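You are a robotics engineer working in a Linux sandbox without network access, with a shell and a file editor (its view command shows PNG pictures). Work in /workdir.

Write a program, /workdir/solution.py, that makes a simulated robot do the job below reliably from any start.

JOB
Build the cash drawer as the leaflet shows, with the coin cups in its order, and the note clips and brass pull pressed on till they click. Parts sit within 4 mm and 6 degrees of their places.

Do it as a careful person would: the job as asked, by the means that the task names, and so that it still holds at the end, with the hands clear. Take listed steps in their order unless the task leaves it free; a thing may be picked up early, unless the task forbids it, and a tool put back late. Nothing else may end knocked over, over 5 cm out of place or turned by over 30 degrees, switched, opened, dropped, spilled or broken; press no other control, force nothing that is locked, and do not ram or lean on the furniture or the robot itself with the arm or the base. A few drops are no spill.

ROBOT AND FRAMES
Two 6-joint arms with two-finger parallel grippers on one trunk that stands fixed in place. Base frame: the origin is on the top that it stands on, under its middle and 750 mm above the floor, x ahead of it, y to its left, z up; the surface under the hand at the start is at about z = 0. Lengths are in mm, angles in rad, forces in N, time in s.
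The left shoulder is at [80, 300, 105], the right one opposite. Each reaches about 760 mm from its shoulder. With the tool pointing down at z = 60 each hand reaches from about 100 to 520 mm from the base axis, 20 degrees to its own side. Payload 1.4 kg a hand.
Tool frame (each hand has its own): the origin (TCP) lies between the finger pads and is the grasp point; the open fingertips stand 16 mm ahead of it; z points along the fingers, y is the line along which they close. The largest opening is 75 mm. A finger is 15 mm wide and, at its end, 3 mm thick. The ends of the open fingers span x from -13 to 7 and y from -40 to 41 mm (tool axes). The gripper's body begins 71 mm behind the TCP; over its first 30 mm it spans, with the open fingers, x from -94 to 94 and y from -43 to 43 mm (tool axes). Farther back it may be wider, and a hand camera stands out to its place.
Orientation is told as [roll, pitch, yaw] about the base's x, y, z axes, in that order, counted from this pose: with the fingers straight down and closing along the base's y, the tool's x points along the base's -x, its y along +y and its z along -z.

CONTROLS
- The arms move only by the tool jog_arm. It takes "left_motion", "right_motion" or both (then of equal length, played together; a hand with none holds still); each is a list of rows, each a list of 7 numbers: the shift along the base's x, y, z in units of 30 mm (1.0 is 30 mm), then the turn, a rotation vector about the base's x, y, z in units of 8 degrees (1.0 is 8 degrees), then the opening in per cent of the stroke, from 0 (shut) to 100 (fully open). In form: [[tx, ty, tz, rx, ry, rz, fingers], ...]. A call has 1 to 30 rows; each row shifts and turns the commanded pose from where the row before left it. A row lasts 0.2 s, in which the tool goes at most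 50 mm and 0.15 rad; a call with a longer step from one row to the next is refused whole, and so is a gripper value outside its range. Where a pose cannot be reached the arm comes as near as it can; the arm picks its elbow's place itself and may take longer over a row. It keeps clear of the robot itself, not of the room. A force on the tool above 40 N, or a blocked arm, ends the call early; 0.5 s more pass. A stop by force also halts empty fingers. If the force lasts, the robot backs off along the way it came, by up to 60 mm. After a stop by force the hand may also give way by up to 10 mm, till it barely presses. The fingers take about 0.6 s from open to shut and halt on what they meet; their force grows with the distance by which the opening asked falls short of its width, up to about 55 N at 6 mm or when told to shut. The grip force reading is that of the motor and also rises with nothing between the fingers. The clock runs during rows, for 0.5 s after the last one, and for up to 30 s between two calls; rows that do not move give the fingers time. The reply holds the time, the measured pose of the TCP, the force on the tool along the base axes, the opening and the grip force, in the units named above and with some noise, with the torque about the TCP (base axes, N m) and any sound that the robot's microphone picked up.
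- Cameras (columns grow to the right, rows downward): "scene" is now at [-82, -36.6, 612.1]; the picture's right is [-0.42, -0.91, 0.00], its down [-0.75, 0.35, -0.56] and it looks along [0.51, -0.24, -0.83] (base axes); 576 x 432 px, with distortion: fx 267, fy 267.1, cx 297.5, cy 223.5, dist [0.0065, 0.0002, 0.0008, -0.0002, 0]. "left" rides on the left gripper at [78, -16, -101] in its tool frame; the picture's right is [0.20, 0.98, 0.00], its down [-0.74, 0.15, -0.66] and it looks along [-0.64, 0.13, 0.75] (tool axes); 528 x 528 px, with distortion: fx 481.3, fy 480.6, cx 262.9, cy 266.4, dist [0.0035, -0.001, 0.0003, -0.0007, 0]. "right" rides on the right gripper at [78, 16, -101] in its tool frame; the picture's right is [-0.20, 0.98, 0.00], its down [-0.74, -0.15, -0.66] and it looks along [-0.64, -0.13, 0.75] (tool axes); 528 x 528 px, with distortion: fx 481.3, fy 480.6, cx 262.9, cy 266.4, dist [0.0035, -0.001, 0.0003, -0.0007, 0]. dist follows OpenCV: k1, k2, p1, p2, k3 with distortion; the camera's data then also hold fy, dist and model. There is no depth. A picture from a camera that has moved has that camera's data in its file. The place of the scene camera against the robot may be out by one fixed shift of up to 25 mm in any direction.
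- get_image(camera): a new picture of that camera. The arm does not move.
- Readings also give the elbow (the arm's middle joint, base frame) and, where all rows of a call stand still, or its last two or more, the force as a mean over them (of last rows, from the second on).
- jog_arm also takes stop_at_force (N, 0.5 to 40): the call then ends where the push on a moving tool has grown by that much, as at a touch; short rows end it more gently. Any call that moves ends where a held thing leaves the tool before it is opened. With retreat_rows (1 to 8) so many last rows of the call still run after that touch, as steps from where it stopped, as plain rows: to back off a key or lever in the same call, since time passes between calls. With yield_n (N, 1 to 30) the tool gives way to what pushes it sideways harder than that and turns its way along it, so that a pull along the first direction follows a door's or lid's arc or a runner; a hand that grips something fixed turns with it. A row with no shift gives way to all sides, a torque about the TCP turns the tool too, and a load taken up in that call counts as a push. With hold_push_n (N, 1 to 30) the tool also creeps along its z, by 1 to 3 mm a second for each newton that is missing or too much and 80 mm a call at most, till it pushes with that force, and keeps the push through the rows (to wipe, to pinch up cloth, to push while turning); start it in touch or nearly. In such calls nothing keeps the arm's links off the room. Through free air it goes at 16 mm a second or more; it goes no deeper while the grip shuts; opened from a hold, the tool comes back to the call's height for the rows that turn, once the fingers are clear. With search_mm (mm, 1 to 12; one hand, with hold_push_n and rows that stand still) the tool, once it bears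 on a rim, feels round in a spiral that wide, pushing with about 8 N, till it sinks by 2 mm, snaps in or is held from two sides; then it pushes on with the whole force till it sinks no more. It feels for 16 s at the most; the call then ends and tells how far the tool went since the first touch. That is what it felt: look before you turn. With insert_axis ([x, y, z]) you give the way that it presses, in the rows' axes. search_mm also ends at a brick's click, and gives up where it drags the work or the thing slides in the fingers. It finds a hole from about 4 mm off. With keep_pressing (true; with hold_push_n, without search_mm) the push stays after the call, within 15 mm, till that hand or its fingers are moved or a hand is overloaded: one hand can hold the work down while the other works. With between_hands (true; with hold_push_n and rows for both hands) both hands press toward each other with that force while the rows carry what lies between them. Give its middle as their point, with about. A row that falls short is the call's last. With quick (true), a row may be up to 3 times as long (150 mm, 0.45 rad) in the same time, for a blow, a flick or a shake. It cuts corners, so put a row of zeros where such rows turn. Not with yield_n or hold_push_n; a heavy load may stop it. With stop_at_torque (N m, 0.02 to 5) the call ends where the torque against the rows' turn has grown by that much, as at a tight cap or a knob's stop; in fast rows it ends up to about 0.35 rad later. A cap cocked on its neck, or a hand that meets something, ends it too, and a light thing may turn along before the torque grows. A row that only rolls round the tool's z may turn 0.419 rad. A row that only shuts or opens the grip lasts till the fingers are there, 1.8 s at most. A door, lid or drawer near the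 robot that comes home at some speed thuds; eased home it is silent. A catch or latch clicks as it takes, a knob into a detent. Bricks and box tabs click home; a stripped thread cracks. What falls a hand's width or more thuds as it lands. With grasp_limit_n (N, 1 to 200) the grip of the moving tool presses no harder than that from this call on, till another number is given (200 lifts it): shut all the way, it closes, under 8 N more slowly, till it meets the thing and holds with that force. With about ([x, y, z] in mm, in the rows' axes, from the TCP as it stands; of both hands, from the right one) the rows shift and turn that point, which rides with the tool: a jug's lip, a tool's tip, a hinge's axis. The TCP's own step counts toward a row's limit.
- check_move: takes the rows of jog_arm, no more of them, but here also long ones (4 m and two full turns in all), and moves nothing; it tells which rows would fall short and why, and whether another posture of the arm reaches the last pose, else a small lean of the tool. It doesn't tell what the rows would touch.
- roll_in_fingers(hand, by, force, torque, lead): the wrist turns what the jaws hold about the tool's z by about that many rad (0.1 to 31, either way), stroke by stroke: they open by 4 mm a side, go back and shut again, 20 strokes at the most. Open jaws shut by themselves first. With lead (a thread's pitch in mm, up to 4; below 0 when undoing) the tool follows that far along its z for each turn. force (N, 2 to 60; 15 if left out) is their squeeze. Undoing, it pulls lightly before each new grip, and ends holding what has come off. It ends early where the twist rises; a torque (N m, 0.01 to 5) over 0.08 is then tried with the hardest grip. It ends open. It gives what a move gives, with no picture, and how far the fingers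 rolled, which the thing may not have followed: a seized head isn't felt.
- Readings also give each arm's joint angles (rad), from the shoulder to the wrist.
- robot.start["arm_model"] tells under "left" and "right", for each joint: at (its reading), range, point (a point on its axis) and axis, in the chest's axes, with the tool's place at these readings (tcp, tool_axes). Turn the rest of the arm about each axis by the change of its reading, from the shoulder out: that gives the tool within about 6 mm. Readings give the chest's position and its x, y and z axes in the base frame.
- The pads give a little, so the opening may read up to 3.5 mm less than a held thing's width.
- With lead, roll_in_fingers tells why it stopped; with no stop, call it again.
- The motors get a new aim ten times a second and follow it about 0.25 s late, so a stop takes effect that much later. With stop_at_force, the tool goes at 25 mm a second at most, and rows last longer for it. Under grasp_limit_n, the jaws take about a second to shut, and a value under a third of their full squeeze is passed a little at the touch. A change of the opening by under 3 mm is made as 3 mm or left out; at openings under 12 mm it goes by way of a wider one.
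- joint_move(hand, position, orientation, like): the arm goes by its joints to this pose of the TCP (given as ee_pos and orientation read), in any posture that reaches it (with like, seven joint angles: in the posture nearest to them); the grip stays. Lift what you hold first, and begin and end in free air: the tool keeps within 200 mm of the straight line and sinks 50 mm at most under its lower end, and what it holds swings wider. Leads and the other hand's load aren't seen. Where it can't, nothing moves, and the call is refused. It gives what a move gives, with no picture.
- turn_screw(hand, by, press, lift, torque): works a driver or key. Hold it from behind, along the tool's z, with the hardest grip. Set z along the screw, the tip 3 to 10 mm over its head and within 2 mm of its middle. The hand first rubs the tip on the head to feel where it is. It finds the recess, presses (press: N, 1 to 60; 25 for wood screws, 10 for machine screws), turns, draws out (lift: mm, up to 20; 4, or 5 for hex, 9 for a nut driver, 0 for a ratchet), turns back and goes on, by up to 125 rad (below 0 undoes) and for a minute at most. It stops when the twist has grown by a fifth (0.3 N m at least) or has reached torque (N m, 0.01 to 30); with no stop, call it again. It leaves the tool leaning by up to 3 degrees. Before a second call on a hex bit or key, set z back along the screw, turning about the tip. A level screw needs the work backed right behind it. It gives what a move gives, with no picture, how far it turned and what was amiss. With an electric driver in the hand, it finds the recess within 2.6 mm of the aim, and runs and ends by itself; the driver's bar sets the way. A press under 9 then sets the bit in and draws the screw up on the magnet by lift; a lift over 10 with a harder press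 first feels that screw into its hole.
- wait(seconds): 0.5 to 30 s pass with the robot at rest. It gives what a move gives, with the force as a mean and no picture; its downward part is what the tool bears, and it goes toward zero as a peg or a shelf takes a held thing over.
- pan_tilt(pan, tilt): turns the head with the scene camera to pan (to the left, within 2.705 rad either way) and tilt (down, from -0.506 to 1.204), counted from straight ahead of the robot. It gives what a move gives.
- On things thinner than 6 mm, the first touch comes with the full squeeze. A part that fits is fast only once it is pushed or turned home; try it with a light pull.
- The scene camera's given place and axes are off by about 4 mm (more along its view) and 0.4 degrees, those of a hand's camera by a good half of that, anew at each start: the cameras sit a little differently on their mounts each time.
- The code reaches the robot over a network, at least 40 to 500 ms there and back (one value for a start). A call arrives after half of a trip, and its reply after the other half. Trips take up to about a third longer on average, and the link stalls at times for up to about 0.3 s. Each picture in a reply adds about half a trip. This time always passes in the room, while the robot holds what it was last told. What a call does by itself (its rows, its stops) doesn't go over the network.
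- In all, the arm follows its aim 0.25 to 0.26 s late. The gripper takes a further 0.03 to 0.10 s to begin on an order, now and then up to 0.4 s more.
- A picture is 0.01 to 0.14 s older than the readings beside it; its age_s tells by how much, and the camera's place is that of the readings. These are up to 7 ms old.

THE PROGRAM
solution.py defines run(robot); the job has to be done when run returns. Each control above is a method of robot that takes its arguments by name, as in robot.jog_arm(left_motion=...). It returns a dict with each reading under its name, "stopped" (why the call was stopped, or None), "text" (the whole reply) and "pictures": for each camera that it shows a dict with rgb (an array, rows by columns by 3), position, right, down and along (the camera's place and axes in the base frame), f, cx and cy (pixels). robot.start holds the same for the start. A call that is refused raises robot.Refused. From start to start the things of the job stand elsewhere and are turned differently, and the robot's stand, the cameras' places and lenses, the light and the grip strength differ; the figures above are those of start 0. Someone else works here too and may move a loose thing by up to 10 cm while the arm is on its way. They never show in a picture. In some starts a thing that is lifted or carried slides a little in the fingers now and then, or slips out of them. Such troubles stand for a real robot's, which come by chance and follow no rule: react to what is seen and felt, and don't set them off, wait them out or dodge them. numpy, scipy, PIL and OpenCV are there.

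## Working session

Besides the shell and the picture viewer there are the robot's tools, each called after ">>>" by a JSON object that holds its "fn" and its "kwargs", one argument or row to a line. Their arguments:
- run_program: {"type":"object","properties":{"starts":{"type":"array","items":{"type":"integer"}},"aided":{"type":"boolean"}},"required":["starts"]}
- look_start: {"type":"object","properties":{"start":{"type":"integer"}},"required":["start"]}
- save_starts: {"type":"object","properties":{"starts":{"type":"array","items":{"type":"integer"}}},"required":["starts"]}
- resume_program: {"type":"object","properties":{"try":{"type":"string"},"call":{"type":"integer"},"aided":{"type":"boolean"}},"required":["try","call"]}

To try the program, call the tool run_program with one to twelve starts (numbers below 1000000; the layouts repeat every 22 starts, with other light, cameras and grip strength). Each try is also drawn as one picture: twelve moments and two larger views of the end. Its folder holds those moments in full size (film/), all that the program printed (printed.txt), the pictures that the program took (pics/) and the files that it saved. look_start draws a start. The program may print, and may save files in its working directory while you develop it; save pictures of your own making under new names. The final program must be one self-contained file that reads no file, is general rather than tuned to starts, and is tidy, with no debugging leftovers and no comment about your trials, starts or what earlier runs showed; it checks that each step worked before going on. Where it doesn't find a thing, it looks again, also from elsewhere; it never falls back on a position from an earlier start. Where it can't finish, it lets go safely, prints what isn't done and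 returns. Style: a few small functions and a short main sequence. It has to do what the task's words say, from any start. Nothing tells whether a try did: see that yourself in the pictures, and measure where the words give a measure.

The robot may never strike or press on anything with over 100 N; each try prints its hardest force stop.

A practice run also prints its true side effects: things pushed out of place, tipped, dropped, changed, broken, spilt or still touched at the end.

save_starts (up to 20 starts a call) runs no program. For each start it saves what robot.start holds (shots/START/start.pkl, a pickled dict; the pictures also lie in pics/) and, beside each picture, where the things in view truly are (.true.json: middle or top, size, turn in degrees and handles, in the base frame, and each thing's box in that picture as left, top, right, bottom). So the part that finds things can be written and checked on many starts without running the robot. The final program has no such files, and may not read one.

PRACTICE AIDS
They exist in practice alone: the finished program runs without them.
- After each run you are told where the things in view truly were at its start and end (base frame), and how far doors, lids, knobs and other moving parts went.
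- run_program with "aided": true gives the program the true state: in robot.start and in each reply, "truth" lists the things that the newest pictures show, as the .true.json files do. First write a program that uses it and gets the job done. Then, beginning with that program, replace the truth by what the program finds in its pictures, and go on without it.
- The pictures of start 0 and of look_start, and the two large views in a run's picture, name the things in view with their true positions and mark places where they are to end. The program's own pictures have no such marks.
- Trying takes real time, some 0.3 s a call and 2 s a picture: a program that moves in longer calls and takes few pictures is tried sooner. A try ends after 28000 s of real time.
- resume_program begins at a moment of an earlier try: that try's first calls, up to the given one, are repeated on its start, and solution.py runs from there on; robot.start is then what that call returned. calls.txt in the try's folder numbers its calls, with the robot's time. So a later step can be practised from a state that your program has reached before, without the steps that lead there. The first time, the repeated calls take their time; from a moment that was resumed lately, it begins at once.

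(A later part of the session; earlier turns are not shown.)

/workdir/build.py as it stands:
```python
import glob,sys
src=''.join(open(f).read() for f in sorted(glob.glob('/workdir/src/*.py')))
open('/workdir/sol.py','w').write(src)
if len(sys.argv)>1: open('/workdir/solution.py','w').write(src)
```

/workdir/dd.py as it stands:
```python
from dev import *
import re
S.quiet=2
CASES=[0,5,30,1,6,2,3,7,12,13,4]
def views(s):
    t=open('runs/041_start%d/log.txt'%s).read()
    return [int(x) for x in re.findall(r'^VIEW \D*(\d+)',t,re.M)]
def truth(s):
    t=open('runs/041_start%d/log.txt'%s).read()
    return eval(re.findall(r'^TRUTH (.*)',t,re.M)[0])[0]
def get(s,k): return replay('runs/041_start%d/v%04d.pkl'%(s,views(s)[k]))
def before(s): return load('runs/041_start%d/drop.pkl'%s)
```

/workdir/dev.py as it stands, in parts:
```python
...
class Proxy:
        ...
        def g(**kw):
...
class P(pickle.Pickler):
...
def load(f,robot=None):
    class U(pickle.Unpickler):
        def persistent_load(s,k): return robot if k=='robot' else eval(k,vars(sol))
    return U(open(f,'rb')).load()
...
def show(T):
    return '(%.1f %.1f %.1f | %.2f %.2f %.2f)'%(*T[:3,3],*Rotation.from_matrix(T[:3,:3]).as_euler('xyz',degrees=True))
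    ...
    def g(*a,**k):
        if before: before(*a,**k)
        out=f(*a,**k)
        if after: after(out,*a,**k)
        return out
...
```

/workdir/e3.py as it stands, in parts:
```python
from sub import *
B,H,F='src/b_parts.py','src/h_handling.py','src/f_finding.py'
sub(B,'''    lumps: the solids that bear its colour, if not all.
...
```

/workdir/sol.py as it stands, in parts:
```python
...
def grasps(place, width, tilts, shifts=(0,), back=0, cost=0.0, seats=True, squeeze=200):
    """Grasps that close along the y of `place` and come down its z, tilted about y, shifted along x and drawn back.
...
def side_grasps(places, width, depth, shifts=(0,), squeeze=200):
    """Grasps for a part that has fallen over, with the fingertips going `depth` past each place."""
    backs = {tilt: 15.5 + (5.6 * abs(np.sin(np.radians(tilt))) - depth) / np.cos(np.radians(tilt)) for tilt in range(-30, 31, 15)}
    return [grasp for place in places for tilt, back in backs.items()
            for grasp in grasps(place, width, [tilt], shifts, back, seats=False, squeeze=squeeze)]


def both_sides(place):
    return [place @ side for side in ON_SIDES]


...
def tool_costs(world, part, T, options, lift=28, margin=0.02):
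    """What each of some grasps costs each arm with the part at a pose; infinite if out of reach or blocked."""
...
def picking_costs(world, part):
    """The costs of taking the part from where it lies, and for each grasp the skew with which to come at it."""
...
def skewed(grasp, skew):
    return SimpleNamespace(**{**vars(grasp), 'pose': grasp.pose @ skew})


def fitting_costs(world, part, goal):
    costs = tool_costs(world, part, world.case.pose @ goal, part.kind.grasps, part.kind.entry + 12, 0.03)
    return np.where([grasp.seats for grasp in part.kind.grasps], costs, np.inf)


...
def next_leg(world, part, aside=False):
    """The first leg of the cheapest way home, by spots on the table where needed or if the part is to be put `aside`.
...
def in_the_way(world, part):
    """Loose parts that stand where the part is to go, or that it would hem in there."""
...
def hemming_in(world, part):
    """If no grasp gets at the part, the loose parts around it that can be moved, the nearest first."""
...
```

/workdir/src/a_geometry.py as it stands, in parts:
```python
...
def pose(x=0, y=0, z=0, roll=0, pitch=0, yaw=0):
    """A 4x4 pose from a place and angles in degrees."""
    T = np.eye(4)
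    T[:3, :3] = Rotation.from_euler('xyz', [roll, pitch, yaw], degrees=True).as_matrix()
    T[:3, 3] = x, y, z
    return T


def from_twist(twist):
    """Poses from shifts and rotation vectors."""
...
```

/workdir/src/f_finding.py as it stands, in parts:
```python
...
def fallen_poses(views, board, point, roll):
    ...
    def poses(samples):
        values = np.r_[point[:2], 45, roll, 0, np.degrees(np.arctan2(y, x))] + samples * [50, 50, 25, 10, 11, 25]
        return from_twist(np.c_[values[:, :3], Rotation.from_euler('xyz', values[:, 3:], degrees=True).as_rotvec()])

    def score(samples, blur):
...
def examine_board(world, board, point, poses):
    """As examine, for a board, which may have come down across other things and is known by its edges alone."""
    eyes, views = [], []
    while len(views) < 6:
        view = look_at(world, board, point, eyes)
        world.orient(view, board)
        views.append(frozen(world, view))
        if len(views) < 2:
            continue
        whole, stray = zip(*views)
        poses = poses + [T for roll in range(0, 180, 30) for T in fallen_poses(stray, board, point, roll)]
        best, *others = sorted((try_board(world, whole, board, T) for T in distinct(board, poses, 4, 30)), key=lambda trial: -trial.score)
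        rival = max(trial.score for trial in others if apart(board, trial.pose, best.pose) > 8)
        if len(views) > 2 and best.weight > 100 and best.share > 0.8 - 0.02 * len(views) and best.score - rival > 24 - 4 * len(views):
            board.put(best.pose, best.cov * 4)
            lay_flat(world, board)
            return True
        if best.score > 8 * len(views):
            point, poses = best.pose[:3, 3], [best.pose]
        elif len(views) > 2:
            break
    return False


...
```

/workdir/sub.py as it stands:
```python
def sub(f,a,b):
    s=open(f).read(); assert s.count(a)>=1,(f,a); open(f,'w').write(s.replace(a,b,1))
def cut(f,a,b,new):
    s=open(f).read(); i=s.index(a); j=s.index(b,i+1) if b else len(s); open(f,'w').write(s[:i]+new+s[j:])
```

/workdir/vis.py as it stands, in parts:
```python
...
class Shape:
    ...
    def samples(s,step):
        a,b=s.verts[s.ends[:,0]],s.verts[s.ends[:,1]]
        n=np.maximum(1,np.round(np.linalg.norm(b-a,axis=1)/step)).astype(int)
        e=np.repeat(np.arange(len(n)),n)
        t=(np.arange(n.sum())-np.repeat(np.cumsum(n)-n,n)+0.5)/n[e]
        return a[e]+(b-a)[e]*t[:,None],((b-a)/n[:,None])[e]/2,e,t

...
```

View /workdir/tmp/a.png

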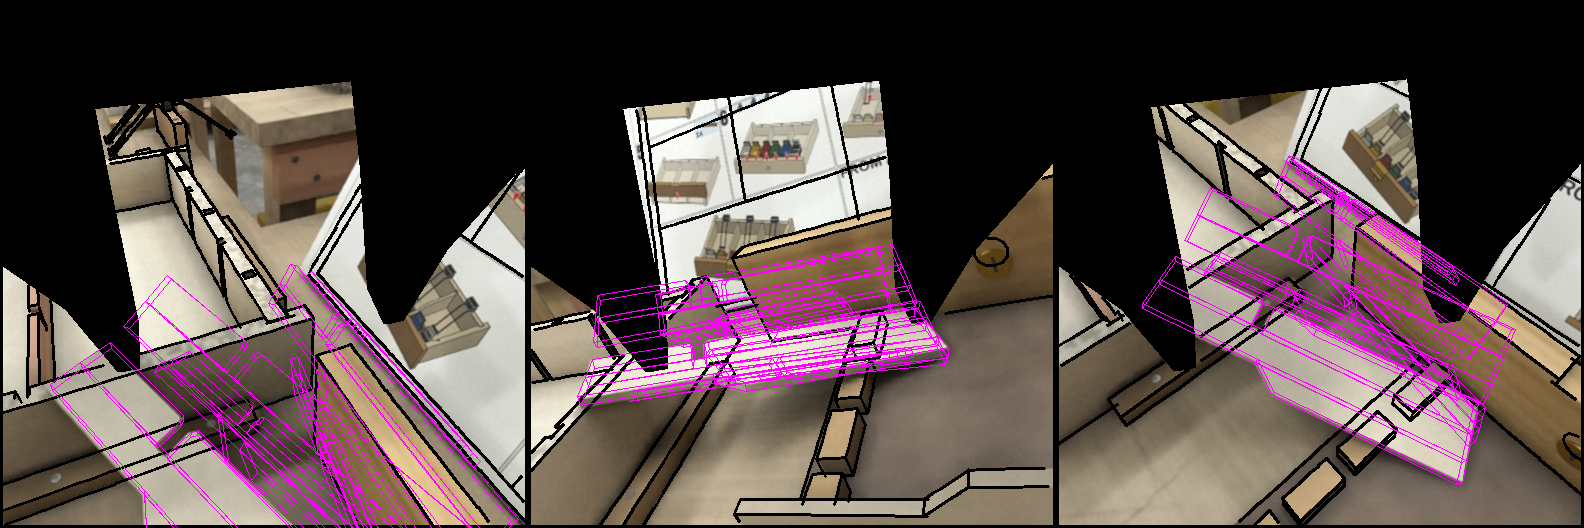

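```bash
cd /workdir && cat > e.py <<'E'
from sub import *
f='src/f_finding.py'
sub(f,"""        values = np.r_[point[:2], 45, roll, 0, np.degrees(np.arctan2(y, x))] + samples * [50, 50, 25, 10, 11, 25]
        return from_twist(np.c_[values[:, :3], Rotation.from_euler('xyz', values[:, 3:], degrees=True).as_rotvec()])
""","""        turns = Rotation.from_euler('xyz', [roll, 0, np.degrees(np.arctan2(y, x))] + samples[:, 3:] * [10, 11, 25], degrees=True)
        heights = np.abs(samples[:, 2]) * 28 + np.abs(turns.as_matrix()[:, 2]) @ half - 3
        return from_twist(np.c_[point[:2] + samples[:, :2] * 50, heights, turns.as_rotvec()])
""")
sub(f,"""        if best.score > 8 * len(views):
            point, poses = best.pose[:3, 3], [best.pose]
        elif len(views) > 2:
            break
""","""        poses = [best.pose]
        if best.score > 8 * len(views):
            point = best.pose[:3, 3]
        elif len(views) > 3:
            break
""")
E
python e.py; python build.py; (python x25.py 02345  > tmp/o1.txt 2>&1 &  python x25.py 04352 > tmp/o2.txt 2>&1; wait); cat tmp/o1.txt; echo; cat tmp/o2.txt
```

```text
0 back board True [3] err [ 4.1  -1.23 -0.21] tilt 89/90  | 2: 0.81/234 78>65 | 3: 0.81/319 109>90 22s
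5 back board True [3] err [-0.78  1.81  0.22] tilt 41/40  | 2: 0.82/227 78>64 | 3: 0.82/371 127>107 25s
30 back board True [3] err [-3.48  1.34  1.23] tilt 56/56  | 2: 0.83/209 74>56 | 3: 0.82/320 110>65 25s
1 cross rail True [3] err [-0.36 -1.44 -0.1 ] tilt 89/90  | 2: 0.79/130 43>33 | 3: 0.81/236 81>64 21s
6 cross rail True [3] err [-0.93  1.68 -0.08] tilt 0/0  | 2: 0.83/188 69>60 | 3: 0.85/311 117>98 22s
2 divider True [3] err [ 1.2  -3.69 -0.23] tilt 96/96  | 2: 0.80/150 50>22 | 3: 0.80/241 81>23 21s
3 divider True [3] err [-1.9  -3.68 -0.62] tilt 108/108  | 2: 0.84/188 70>10 | 3: 0.84/290 106>19 23s
7 divider True [3] err [ 0.89 -1.36 -0.6 ] tilt 99/99  | 2: 0.84/177 65>-1 | 3: 0.83/256 92>5 22s
12 divider True [3] err [ 3.    0.36 -0.12] tilt 89/90  | 2: 0.83/163 58>5 | 3: 0.83/232 84>-15 20s
13 divider True [3] err [-0.5  -0.16 -0.17] tilt 75/75  | 2: 0.77/130 40>0 | 3: 0.79/241 77>14 24s
4 oak front True [3] err [ 1.86  5.68 -0.58] tilt 5/6  | 2: 0.81/204 69>51 | 3: 0.80/333 110>84 29s

0 back board True [3] err [ 3.98 -1.07 -0.02] tilt 89/90  | 2: 0.65/143 23>12 | 3: 0.82/312 107>89 21s
5 back board True [3] err [-0.76  1.79  0.06] tilt 40/40  | 2: 0.79/212 67>52 | 3: 0.80/354 116>94 24s
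30 back board True [3] err [-3.54  1.    0.82] tilt 56/56  | 2: 0.79/193 61>51 | 3: 0.81/303 104>81 21s
1 cross rail True [3] err [-0.35 -1.3  -0.02] tilt 89/90  | 2: 0.82/197 68>57 | 3: 0.82/301 105>89 20s
6 cross rail True [3] err [-1.07  1.7  -0.1 ] tilt 0/0  | 2: 0.84/181 67>60 | 3: 0.84/307 114>96 22s
2 divider True [3] err [ 1.25 -3.56 -0.4 ] tilt 96/96  | 2: 0.79/122 41>19 | 3: 0.80/214 71>0 22s
3 divider True [3] err [-1.86 -3.73 -0.52] tilt 108/108  | 2: 0.84/153 58>13 | 3: 0.84/256 94>33 22s
7 divider True [3] err [ 0.97 -1.34 -0.57] tilt 99/99  | 2: 0.84/186 68>15 | 3: 0.83/266 94>-1 23s
12 divider True [3] err [ 2.97  0.39 -0.11] tilt 89/90  | 2: 0.83/141 51>6 | 3: 0.83/208 77>-15 23s
13 divider True [3] err [-0.48 -0.22 -0.18] tilt 75/75  | 2: 0.81/153 51>6 | 3: 0.81/263 88>-2 20s
4 oak front True [3] err [ 1.95  5.09 -0.12] tilt 5/6  | 2: 0.82/245 84>64 | 3: 0.81/371 125>98 31s
```

```bash
cd /workdir && cat > x27.py <<'E'
from dd import *
# plan for the found boards
def plan(s):
    w,_=load('tmp/found%d.pkl'%s); p=w.boards[s%5]
    for a in w.arms: a.q=np.r_[PARKED,0]
    p.failed=[]
    c=picking_costs(w,p)[0]
    print('==',s,p.name,show(p.pose),'pick costs L %.1f R %.1f'%(c[0].min(),c[1].min()),'n',np.isfinite(c).sum(1),'fit',fitting_costs(w,p,p.goal).min(1))
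    others=in_the_way(w,p) or hemming_in(w,p)
    if others: print('   first',[o.name for o in others])
    try:
        leg=sol.next_leg(w,p)
    except Trouble as e: print('   TROUBLE',e)
    return w,p
if __name__=='__main__':
    for s in list(map(int,sys.argv[1:])) or CASES: plan(s)
E
python x27.py 2>&1 | cut -c1-200; grep -n "weigh\|examine" runs/035_start40/log.txt | sed -n 18,32p
```

```text
== 0 back board (493.1 -377.2 15.8 | -77.61 85.75 -82.28) pick costs L inf R 3.6 n [0 1] fit [inf  0.]
LEG back board  right grasp 76 tilt 19 skew 0 -> PASS (255.0 110.0 26.0 | 0.00 0.00 -166.43) 2s
== 5 back board (501.2 -396.2 23.2 | -0.00 41.02 3.98) pick costs L inf R inf n [0 0] fit [ inf 0.05]
   TROUBLE no grasp gets at it
== 30 back board (358.5 -515.7 36.2 | 0.14 -56.72 -0.36) pick costs L inf R inf n [0 0] fit [inf  0.]
   TROUBLE no grasp gets at it
== 1 cross rail (381.6 -512.4 19.9 | 29.02 89.73 31.12) pick costs L inf R 0.3 n [ 0 11] fit [inf  0.]
LEG cross rail  right grasp 71 tilt 0 skew 0 -> PASS (290.0 25.0 17.0 | 0.00 0.00 108.06) 2s
== 6 cross rail (365.1 -423.3 33.9 | -0.11 -0.80 -0.85) pick costs L inf R 0.0 n [ 0 40] fit [0.49 0.  ]
LEG cross rail  right grasp 20 tilt 1 skew 0 -> home tilt 0 0s
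== 2 divider (314.2 -391.7 38.8 | 96.47 16.39 -60.92) pick costs L inf R 0.2 n [0 2] fit [1.58 0.  ]
LEG divider  right grasp 38 tilt 15 skew 0 -> PASS home tilt 8 1s
== 3 divider (330.1 -226.7 10.4 | -108.70 -2.47 -23.21) pick costs L inf R inf n [0 0] fit [0.33 0.05]
   TROUBLE no grasp gets at it
== 7 divider (389.9 -24.4 50.4 | -100.22 -23.26 -65.46) pick costs L inf R inf n [0 0] fit [0.  4.9]
   TROUBLE no grasp gets at it
== 12 divider (348.0 -518.6 19.9 | 89.56 -0.43 -81.12) pick costs L inf R 4.2 n [0 2] fit [inf  0.]
LEG divider  right grasp 42 tilt 1 skew 0 -> PASS (325.0 30.0 23.0 | 0.00 0.00 85.22) 3s
== 13 divider (349.5 -433.2 50.8 | -73.35 26.44 -56.25) pick costs L inf R 0.2 n [0 2] fit [inf  0.]
LEG divider  right grasp 30 tilt 19 skew 0 -> PASS (260.0 25.0 23.0 | 0.00 0.00 171.92) 6s
== 4 oak front (261.9 -81.3 88.4 | -5.44 0.41 0.58) pick costs L 0.4 R 0.0 n [10 13] fit [0.05 0.  ]
LEG oak front  right grasp 14 tilt 3 skew 0 -> home tilt 8 1s
112:  weigh 111 0.67/51 score 23 rival 22 (443.9 71.4 13.3 | -90.06 -3.05 55.80) 
114:  weigh 113 0.67/41 score 13 rival 12 (444.4 72.1 12.6 | 93.23 1.57 -120.86) 
116:  weigh 115 0.85/37 score 22 rival 8 (438.4 69.8 11.7 | -90.25 -0.02 2.01) 
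118:  weigh 117 0.83/55 score 31 rival 17 (439.3 70.5 12.3 | -90.31 -0.35 2.21) 
122: examine [427.98  52.25  34.  ] [117]
124:  weigh 119 0.56/64 score 5 rival 0 (464.2 56.2 52.2 | -0.27 -0.70 -0.65) COLOUR
126:  weigh 121 0.48/52 score 0 rival -3 (466.0 57.1 59.9 | -6.70 -6.54 -0.16) COLOUR
128: examine [ 91.1  -85.98  15.  ] [125]
130:  weigh 127 0.75/44 score 22 rival 6 (105.2 -88.9 13.5 | -88.46 0.32 80.74) 
132:  weigh 129 0.81/61 score 34 rival 13 (104.2 -87.7 14.5 | -89.46 -0.67 79.88) 
448: examine [ 272.92 -559.87   45.  ] [395]
450:  weigh 397 0.58/43 score 71 rival 71 (345.6 -805.6 28.7 | -0.23 -3.06 -173.61) 
452:  weigh 399 0.56/83 score 15 rival 14 (359.6 -876.0 17.5 | -58.49 2.52 -1.35) 
454:  weigh 401 0.69/93 score 28 rival 23 (355.6 -883.6 23.6 | -100.76 -10.20 168.19) 
456:  weigh 403 0.67/61 score 27 rival 15 (349.4 -744.0 27.5 | 0.27 -4.49 -175.96) 
```

```bash
cd /workdir && cat > x28.py <<'E'
from dd import *
def opts(p,depth):
    k=p.kind
    if k is DIVIDER: return side_grasps(both_sides(pose(28)),46,depth,(-30,0,30,55))+side_grasps(both_sides(pose(-68,z=-6)),34,depth,(-15,10))
    return side_grasps(both_sides(pose(yaw=90)),{BACK:52,RAIL:34}[k],depth,(-120,-100,-70,-20,0,20,70,100,120))
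for s in (0,5,30,3,7,12):
    w,_=load('tmp/found%d.pkl'%s); p=w.boards[s%5]
    for a in w.arms: a.q=np.r_[PARKED,0]
    print('==',s,p.name)
    for nofront in 0,1:
      w.boards[4].known=not nofront
      for depth in 0,2.3,5,10:
        o=opts(p,depth); out=''
        for roll in 0,10,-10,20,-20:
            sk=[skewed(g,pose(z=10)@pose(roll=roll)@pose(z=-10)) for g in o]
            c=tool_costs(w,p,p.pose,sk)-[g.cost/2 for g in o]; a,k=np.unravel_index(c.argmin(),c.shape)
            out+=' | r%d %.1f n%d %s'%(roll,c.min(),np.isfinite(c).sum(),(o[k].pose[:2,3].sum().round() if np.isfinite(c.min()) else ''))
        print(' nofront',nofront,'depth',depth,out)
      if p.kind is BACK:
        o=grasps(pose(z=19,yaw=90),12,range(-40,41,20),(-120,-100,-60,0,60,100,120))
        for roll in 0,10,-10,20,-20:
            sk=[skewed(g,pose(z=10)@pose(roll=roll)@pose(z=-10)) for g in o]
            c=tool_costs(w,p,p.pose,sk)-[g.cost/2 for g in o]; a,k=np.unravel_index(c.argmin(),c.shape)
            print('   face r%d %.1f n%d %s'%(roll,c.min(),np.isfinite(c).sum(),o[k].pose[:3,3]),end='')
        print()
E
python x28.py
```

```text
== 0 back board
 nofront 0 depth 0  | r0 0.1 n6 49.0 | r10 0.8 n13 49.0 | r-10 1.5 n14 58.0 | r20 inf n0  | r-20 inf n0 
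 nofront 0 depth 2.3  | r0 1.0 n5 52.0 | r10 2.6 n11 52.0 | r-10 2.6 n10 -33.0 | r20 inf n0  | r-20 inf n0 
 nofront 0 depth 5  | r0 2.2 n5 56.0 | r10 4.4 n6 -8.0 | r-10 3.7 n8 -30.0 | r20 inf n0  | r-20 inf n0 
 nofront 0 depth 10  | r0 inf n0  | r10 inf n0  | r-10 inf n0  | r20 inf n0  | r-20 inf n0 
   face r0 inf n0 [  -0. -120.   19.]   face r10 inf n0 [  -0. -120.   19.]   face r-10 inf n0 [  -0. -120.   19.]   face r20 inf n0 [  -0. -120.   19.]   face r-20 inf n0 [  -0. -120.   19.]
 nofront 1 depth 0  | r0 0.0 n35 -86.0 | r10 0.2 n34 -91.0 | r-10 0.1 n39 -36.0 | r20 0.4 n6 -91.0 | r-20 0.4 n13 -86.0
 nofront 1 depth 2.3  | r0 0.0 n34 -83.0 | r10 0.2 n28 -88.0 | r-10 0.1 n30 -33.0 | r20 0.4 n4 -88.0 | r-20 0.4 n12 -83.0
 nofront 1 depth 5  | r0 0.3 n33 -84.0 | r10 0.2 n24 -84.0 | r-10 0.1 n28 -81.0 | r20 0.9 n4 -88.0 | r-20 0.9 n9 -84.0
 nofront 1 depth 10  | r0 2.5 n21 -76.0 | r10 0.8 n10 -78.0 | r-10 0.7 n12 -78.0 | r20 4.9 n1 -80.0 | r-20 4.8 n2 -73.0
   face r0 inf n0 [  -0. -120.   19.]   face r10 inf n0 [  -0. -120.   19.]   face r-10 inf n0 [  -0. -120.   19.]   face r20 inf n0 [  -0. -120.   19.]   face r-20 inf n0 [  -0. -120.   19.]
== 5 back board
 nofront 0 depth 0  | r0 inf n0  | r10 inf n0  | r-10 4.1 n3 55.0 | r20 3.9 n1 63.0 | r-20 2.7 n6 63.0
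 nofront 0 depth 2.3  | r0 inf n0  | r10 inf n0  | r-10 5.3 n3 57.0 | r20 5.2 n2 64.0 | r-20 4.5 n2 64.0
 nofront 0 depth 5  | r0 inf n0  | r10 inf n0  | r-10 inf n0  | r20 inf n0  | r-20 inf n0 
 nofront 0 depth 10  | r0 inf n0  | r10 inf n0  | r-10 inf n0  | r20 inf n0  | r-20 inf n0 
   face r0 inf n0 [  -0. -120.   19.]   face r10 inf n0 [  -0. -120.   19.]   face r-10 inf n0 [  -0. -120.   19.]   face r20 inf n0 [  -0. -120.   19.]   face r-20 inf n0 [  -0. -120.   19.]
 nofront 1 depth 0  | r0 inf n0  | r10 4.1 n14 -136.0 | r-10 4.1 n4 55.0 | r20 3.2 n18 -127.0 | r-20 2.7 n7 63.0
 nofront 1 depth 2.3  | r0 inf n0  | r10 5.3 n13 -133.0 | r-10 5.3 n4 57.0 | r20 4.9 n6 -26.0 | r-20 4.5 n2 64.0
 nofront 1 depth 5  | r0 inf n0  | r10 inf n0  | r-10 inf n0  | r20 inf n0  | r-20 inf n0 
 nofront 1 depth 10  | r0 inf n0  | r10 inf n0  | r-10 inf n0  | r20 inf n0  | r-20 inf n0 
   face r0 inf n0 [  -0. -120.   19.]   face r10 inf n0 [  -0. -120.   19.]   face r-10 inf n0 [  -0. -120.   19.]   face r20 inf n0 [  -0. -120.   19.]   face r-20 inf n0 [  -0. -120.   19.]
== 30 back board
 nofront 0 depth 0  | r0 inf n0  | r10 inf n0  | r-10 inf n0  | r20 0.5 n15 121.0 | r-20 0.3 n20 41.0
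 nofront 0 depth 2.3  | r0 inf n0  | r10 inf n0  | r-10 inf n0  | r20 0.4 n16 133.0 | r-20 0.3 n20 38.0
 nofront 0 depth 5  | r0 inf n0  | r10 inf n0  | r-10 inf n0  | r20 0.3 n16 84.0 | r-20 0.7 n21 -2.0
 nofront 0 depth 10  | r0 inf n0  | r10 inf n0  | r-10 inf n0  | r20 0.2 n15 126.0 | r-20 0.4 n24 126.0
   face r0 inf n0 [  -0. -120.   19.]   face r10 inf n0 [  -0. -120.   19.]   face r-10 inf n0 [  -0. -120.   19.]   face r20 inf n0 [  -0. -120.   19.]   face r-20 inf n0 [  -0. -120.   19.]
 nofront 1 depth 0  | r0 5.3 n3 -44.0 | r10 1.0 n7 46.0 | r-10 1.2 n8 6.0 | r20 0.3 n15 121.0 | r-20 0.3 n20 91.0
 nofront 1 depth 2.3  | r0 4.8 n4 -48.0 | r10 1.0 n7 42.0 | r-10 1.1 n8 2.0 | r20 0.3 n16 88.0 | r-20 0.3 n20 88.0
 nofront 1 depth 5  | r0 5.5 n3 -52.0 | r10 1.0 n7 38.0 | r-10 1.0 n9 -2.0 | r20 0.3 n16 84.0 | r-20 0.3 n21 114.0
 nofront 1 depth 10  | r0 5.1 n3 -60.0 | r10 1.0 n7 30.0 | r-10 1.0 n8 -10.0 | r20 0.2 n15 126.0 | r-20 0.3 n24 28.0
   face r0 inf n0 [  -0. -120.   19.]   face r10 inf n0 [  -0. -120.   19.]   face r-10 inf n0 [  -0. -120.   19.]   face r20 inf n0 [  -0. -120.   19.]   face r-20 inf n0 [  -0. -120.   19.]
== 3 divider
 nofront 0 depth 0  | r0 inf n0  | r10 inf n0  | r-10 0.3 n3 7.0 | r20 inf n0  | r-20 0.2 n11 7.0
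 nofront 0 depth 2.3  | r0 inf n0  | r10 inf n0  | r-10 1.6 n2 10.0 | r20 inf n0  | r-20 0.2 n10 -20.0
 nofront 0 depth 5  | r0 inf n0  | r10 inf n0  | r-10 3.6 n1 14.0 | r20 inf n0  | r-20 1.2 n12 -16.0
 nofront 0 depth 10  | r0 inf n0  | r10 inf n0  | r-10 inf n0  | r20 inf n0  | r-20 4.1 n2 20.0
 nofront 1 depth 0  | r0 1.8 n4 62.0 | r10 inf n0  | r-10 0.1 n11 12.0 | r20 inf n0  | r-20 0.0 n16 -18.0
 nofront 1 depth 2.3  | r0 3.5 n3 65.0 | r10 inf n0  | r-10 1.2 n8 15.0 | r20 inf n0  | r-20 0.0 n16 -15.0
 nofront 1 depth 5  | r0 inf n0  | r10 inf n0  | r-10 3.3 n4 18.0 | r20 inf n0  | r-20 0.8 n17 -10.0
 nofront 1 depth 10  | r0 inf n0  | r10 inf n0  | r-10 inf n0  | r20 inf n0  | r-20 3.6 n4 23.0
== 7 divider
 nofront 0 depth 0  | r0 0.1 n16 -95.0 | r10 0.5 n22 -9.0 | r-10 0.0 n28 -65.0 | r20 0.1 n21 51.0 | r-20 0.1 n35 51.0
 nofront 0 depth 2.3  | r0 0.2 n15 -68.0 | r10 0.4 n20 -8.0 | r-10 0.0 n26 -64.0 | r20 0.1 n21 52.0 | r-20 0.1 n35 52.0
 nofront 0 depth 5  | r0 0.2 n13 -66.0 | r10 0.3 n18 -7.0 | r-10 0.0 n25 53.0 | r20 0.1 n21 53.0 | r-20 0.1 n30 53.0
 nofront 0 depth 10  | r0 0.1 n11 -63.0 | r10 0.2 n17 -5.0 | r-10 0.0 n23 -61.0 | r20 0.1 n16 55.0 | r-20 0.1 n25 55.0
 nofront 1 depth 0  | r0 0.1 n16 -95.0 | r10 0.5 n22 -9.0 | r-10 0.0 n28 -65.0 | r20 0.1 n21 51.0 | r-20 0.1 n35 51.0
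 nofront 1 depth 2.3  | r0 0.2 n15 -68.0 | r10 0.4 n20 -8.0 | r-10 0.0 n26 -64.0 | r20 0.1 n21 52.0 | r-20 0.1 n35 52.0
 nofront 1 depth 5  | r0 0.2 n13 -66.0 | r10 0.3 n18 -7.0 | r-10 0.0 n25 53.0 | r20 0.1 n21 53.0 | r-20 0.1 n30 53.0
 nofront 1 depth 10  | r0 0.1 n11 -63.0 | r10 0.2 n17 -5.0 | r-10 0.0 n23 -61.0 | r20 0.1 n16 55.0 | r-20 0.1 n25 55.0
== 12 divider
 nofront 0 depth 0  | r0 0.0 n21 -68.0 | r10 0.1 n15 -42.0 | r-10 0.1 n21 -68.0 | r20 0.5 n10 -46.0 | r-20 0.3 n21 -68.0
 nofront 0 depth 2.3  | r0 0.0 n20 -45.0 | r10 0.1 n14 -45.0 | r-10 0.1 n20 -70.0 | r20 0.5 n10 -48.0 | r-20 0.3 n21 -45.0
 nofront 0 depth 5  | r0 0.0 n16 -48.0 | r10 0.1 n15 -48.0 | r-10 0.1 n19 -72.0 | r20 0.5 n5 -50.0 | r-20 0.3 n12 -48.0
 nofront 0 depth 10  | r0 0.0 n13 -52.0 | r10 0.7 n6 -52.0 | r-10 0.3 n9 -50.0 | r20 3.7 n3 -55.0 | r-20 3.3 n8 -50.0
 nofront 1 depth 0  | r0 0.0 n21 -68.0 | r10 0.1 n15 -42.0 | r-10 0.1 n21 -68.0 | r20 0.5 n10 -46.0 | r-20 0.3 n22 -68.0
 nofront 1 depth 2.3  | r0 0.0 n20 -45.0 | r10 0.1 n14 -45.0 | r-10 0.1 n20 -70.0 | r20 0.5 n10 -48.0 | r-20 0.3 n22 -45.0
 nofront 1 depth 5  | r0 0.0 n16 -48.0 | r10 0.1 n15 -48.0 | r-10 0.1 n19 -72.0 | r20 0.5 n6 -50.0 | r-20 0.3 n13 -48.0
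 nofront 1 depth 10  | r0 0.0 n13 -52.0 | r10 0.7 n6 -52.0 | r-10 0.3 n9 -50.0 | r20 3.7 n3 -55.0 | r-20 3.3 n8 -50.0
```

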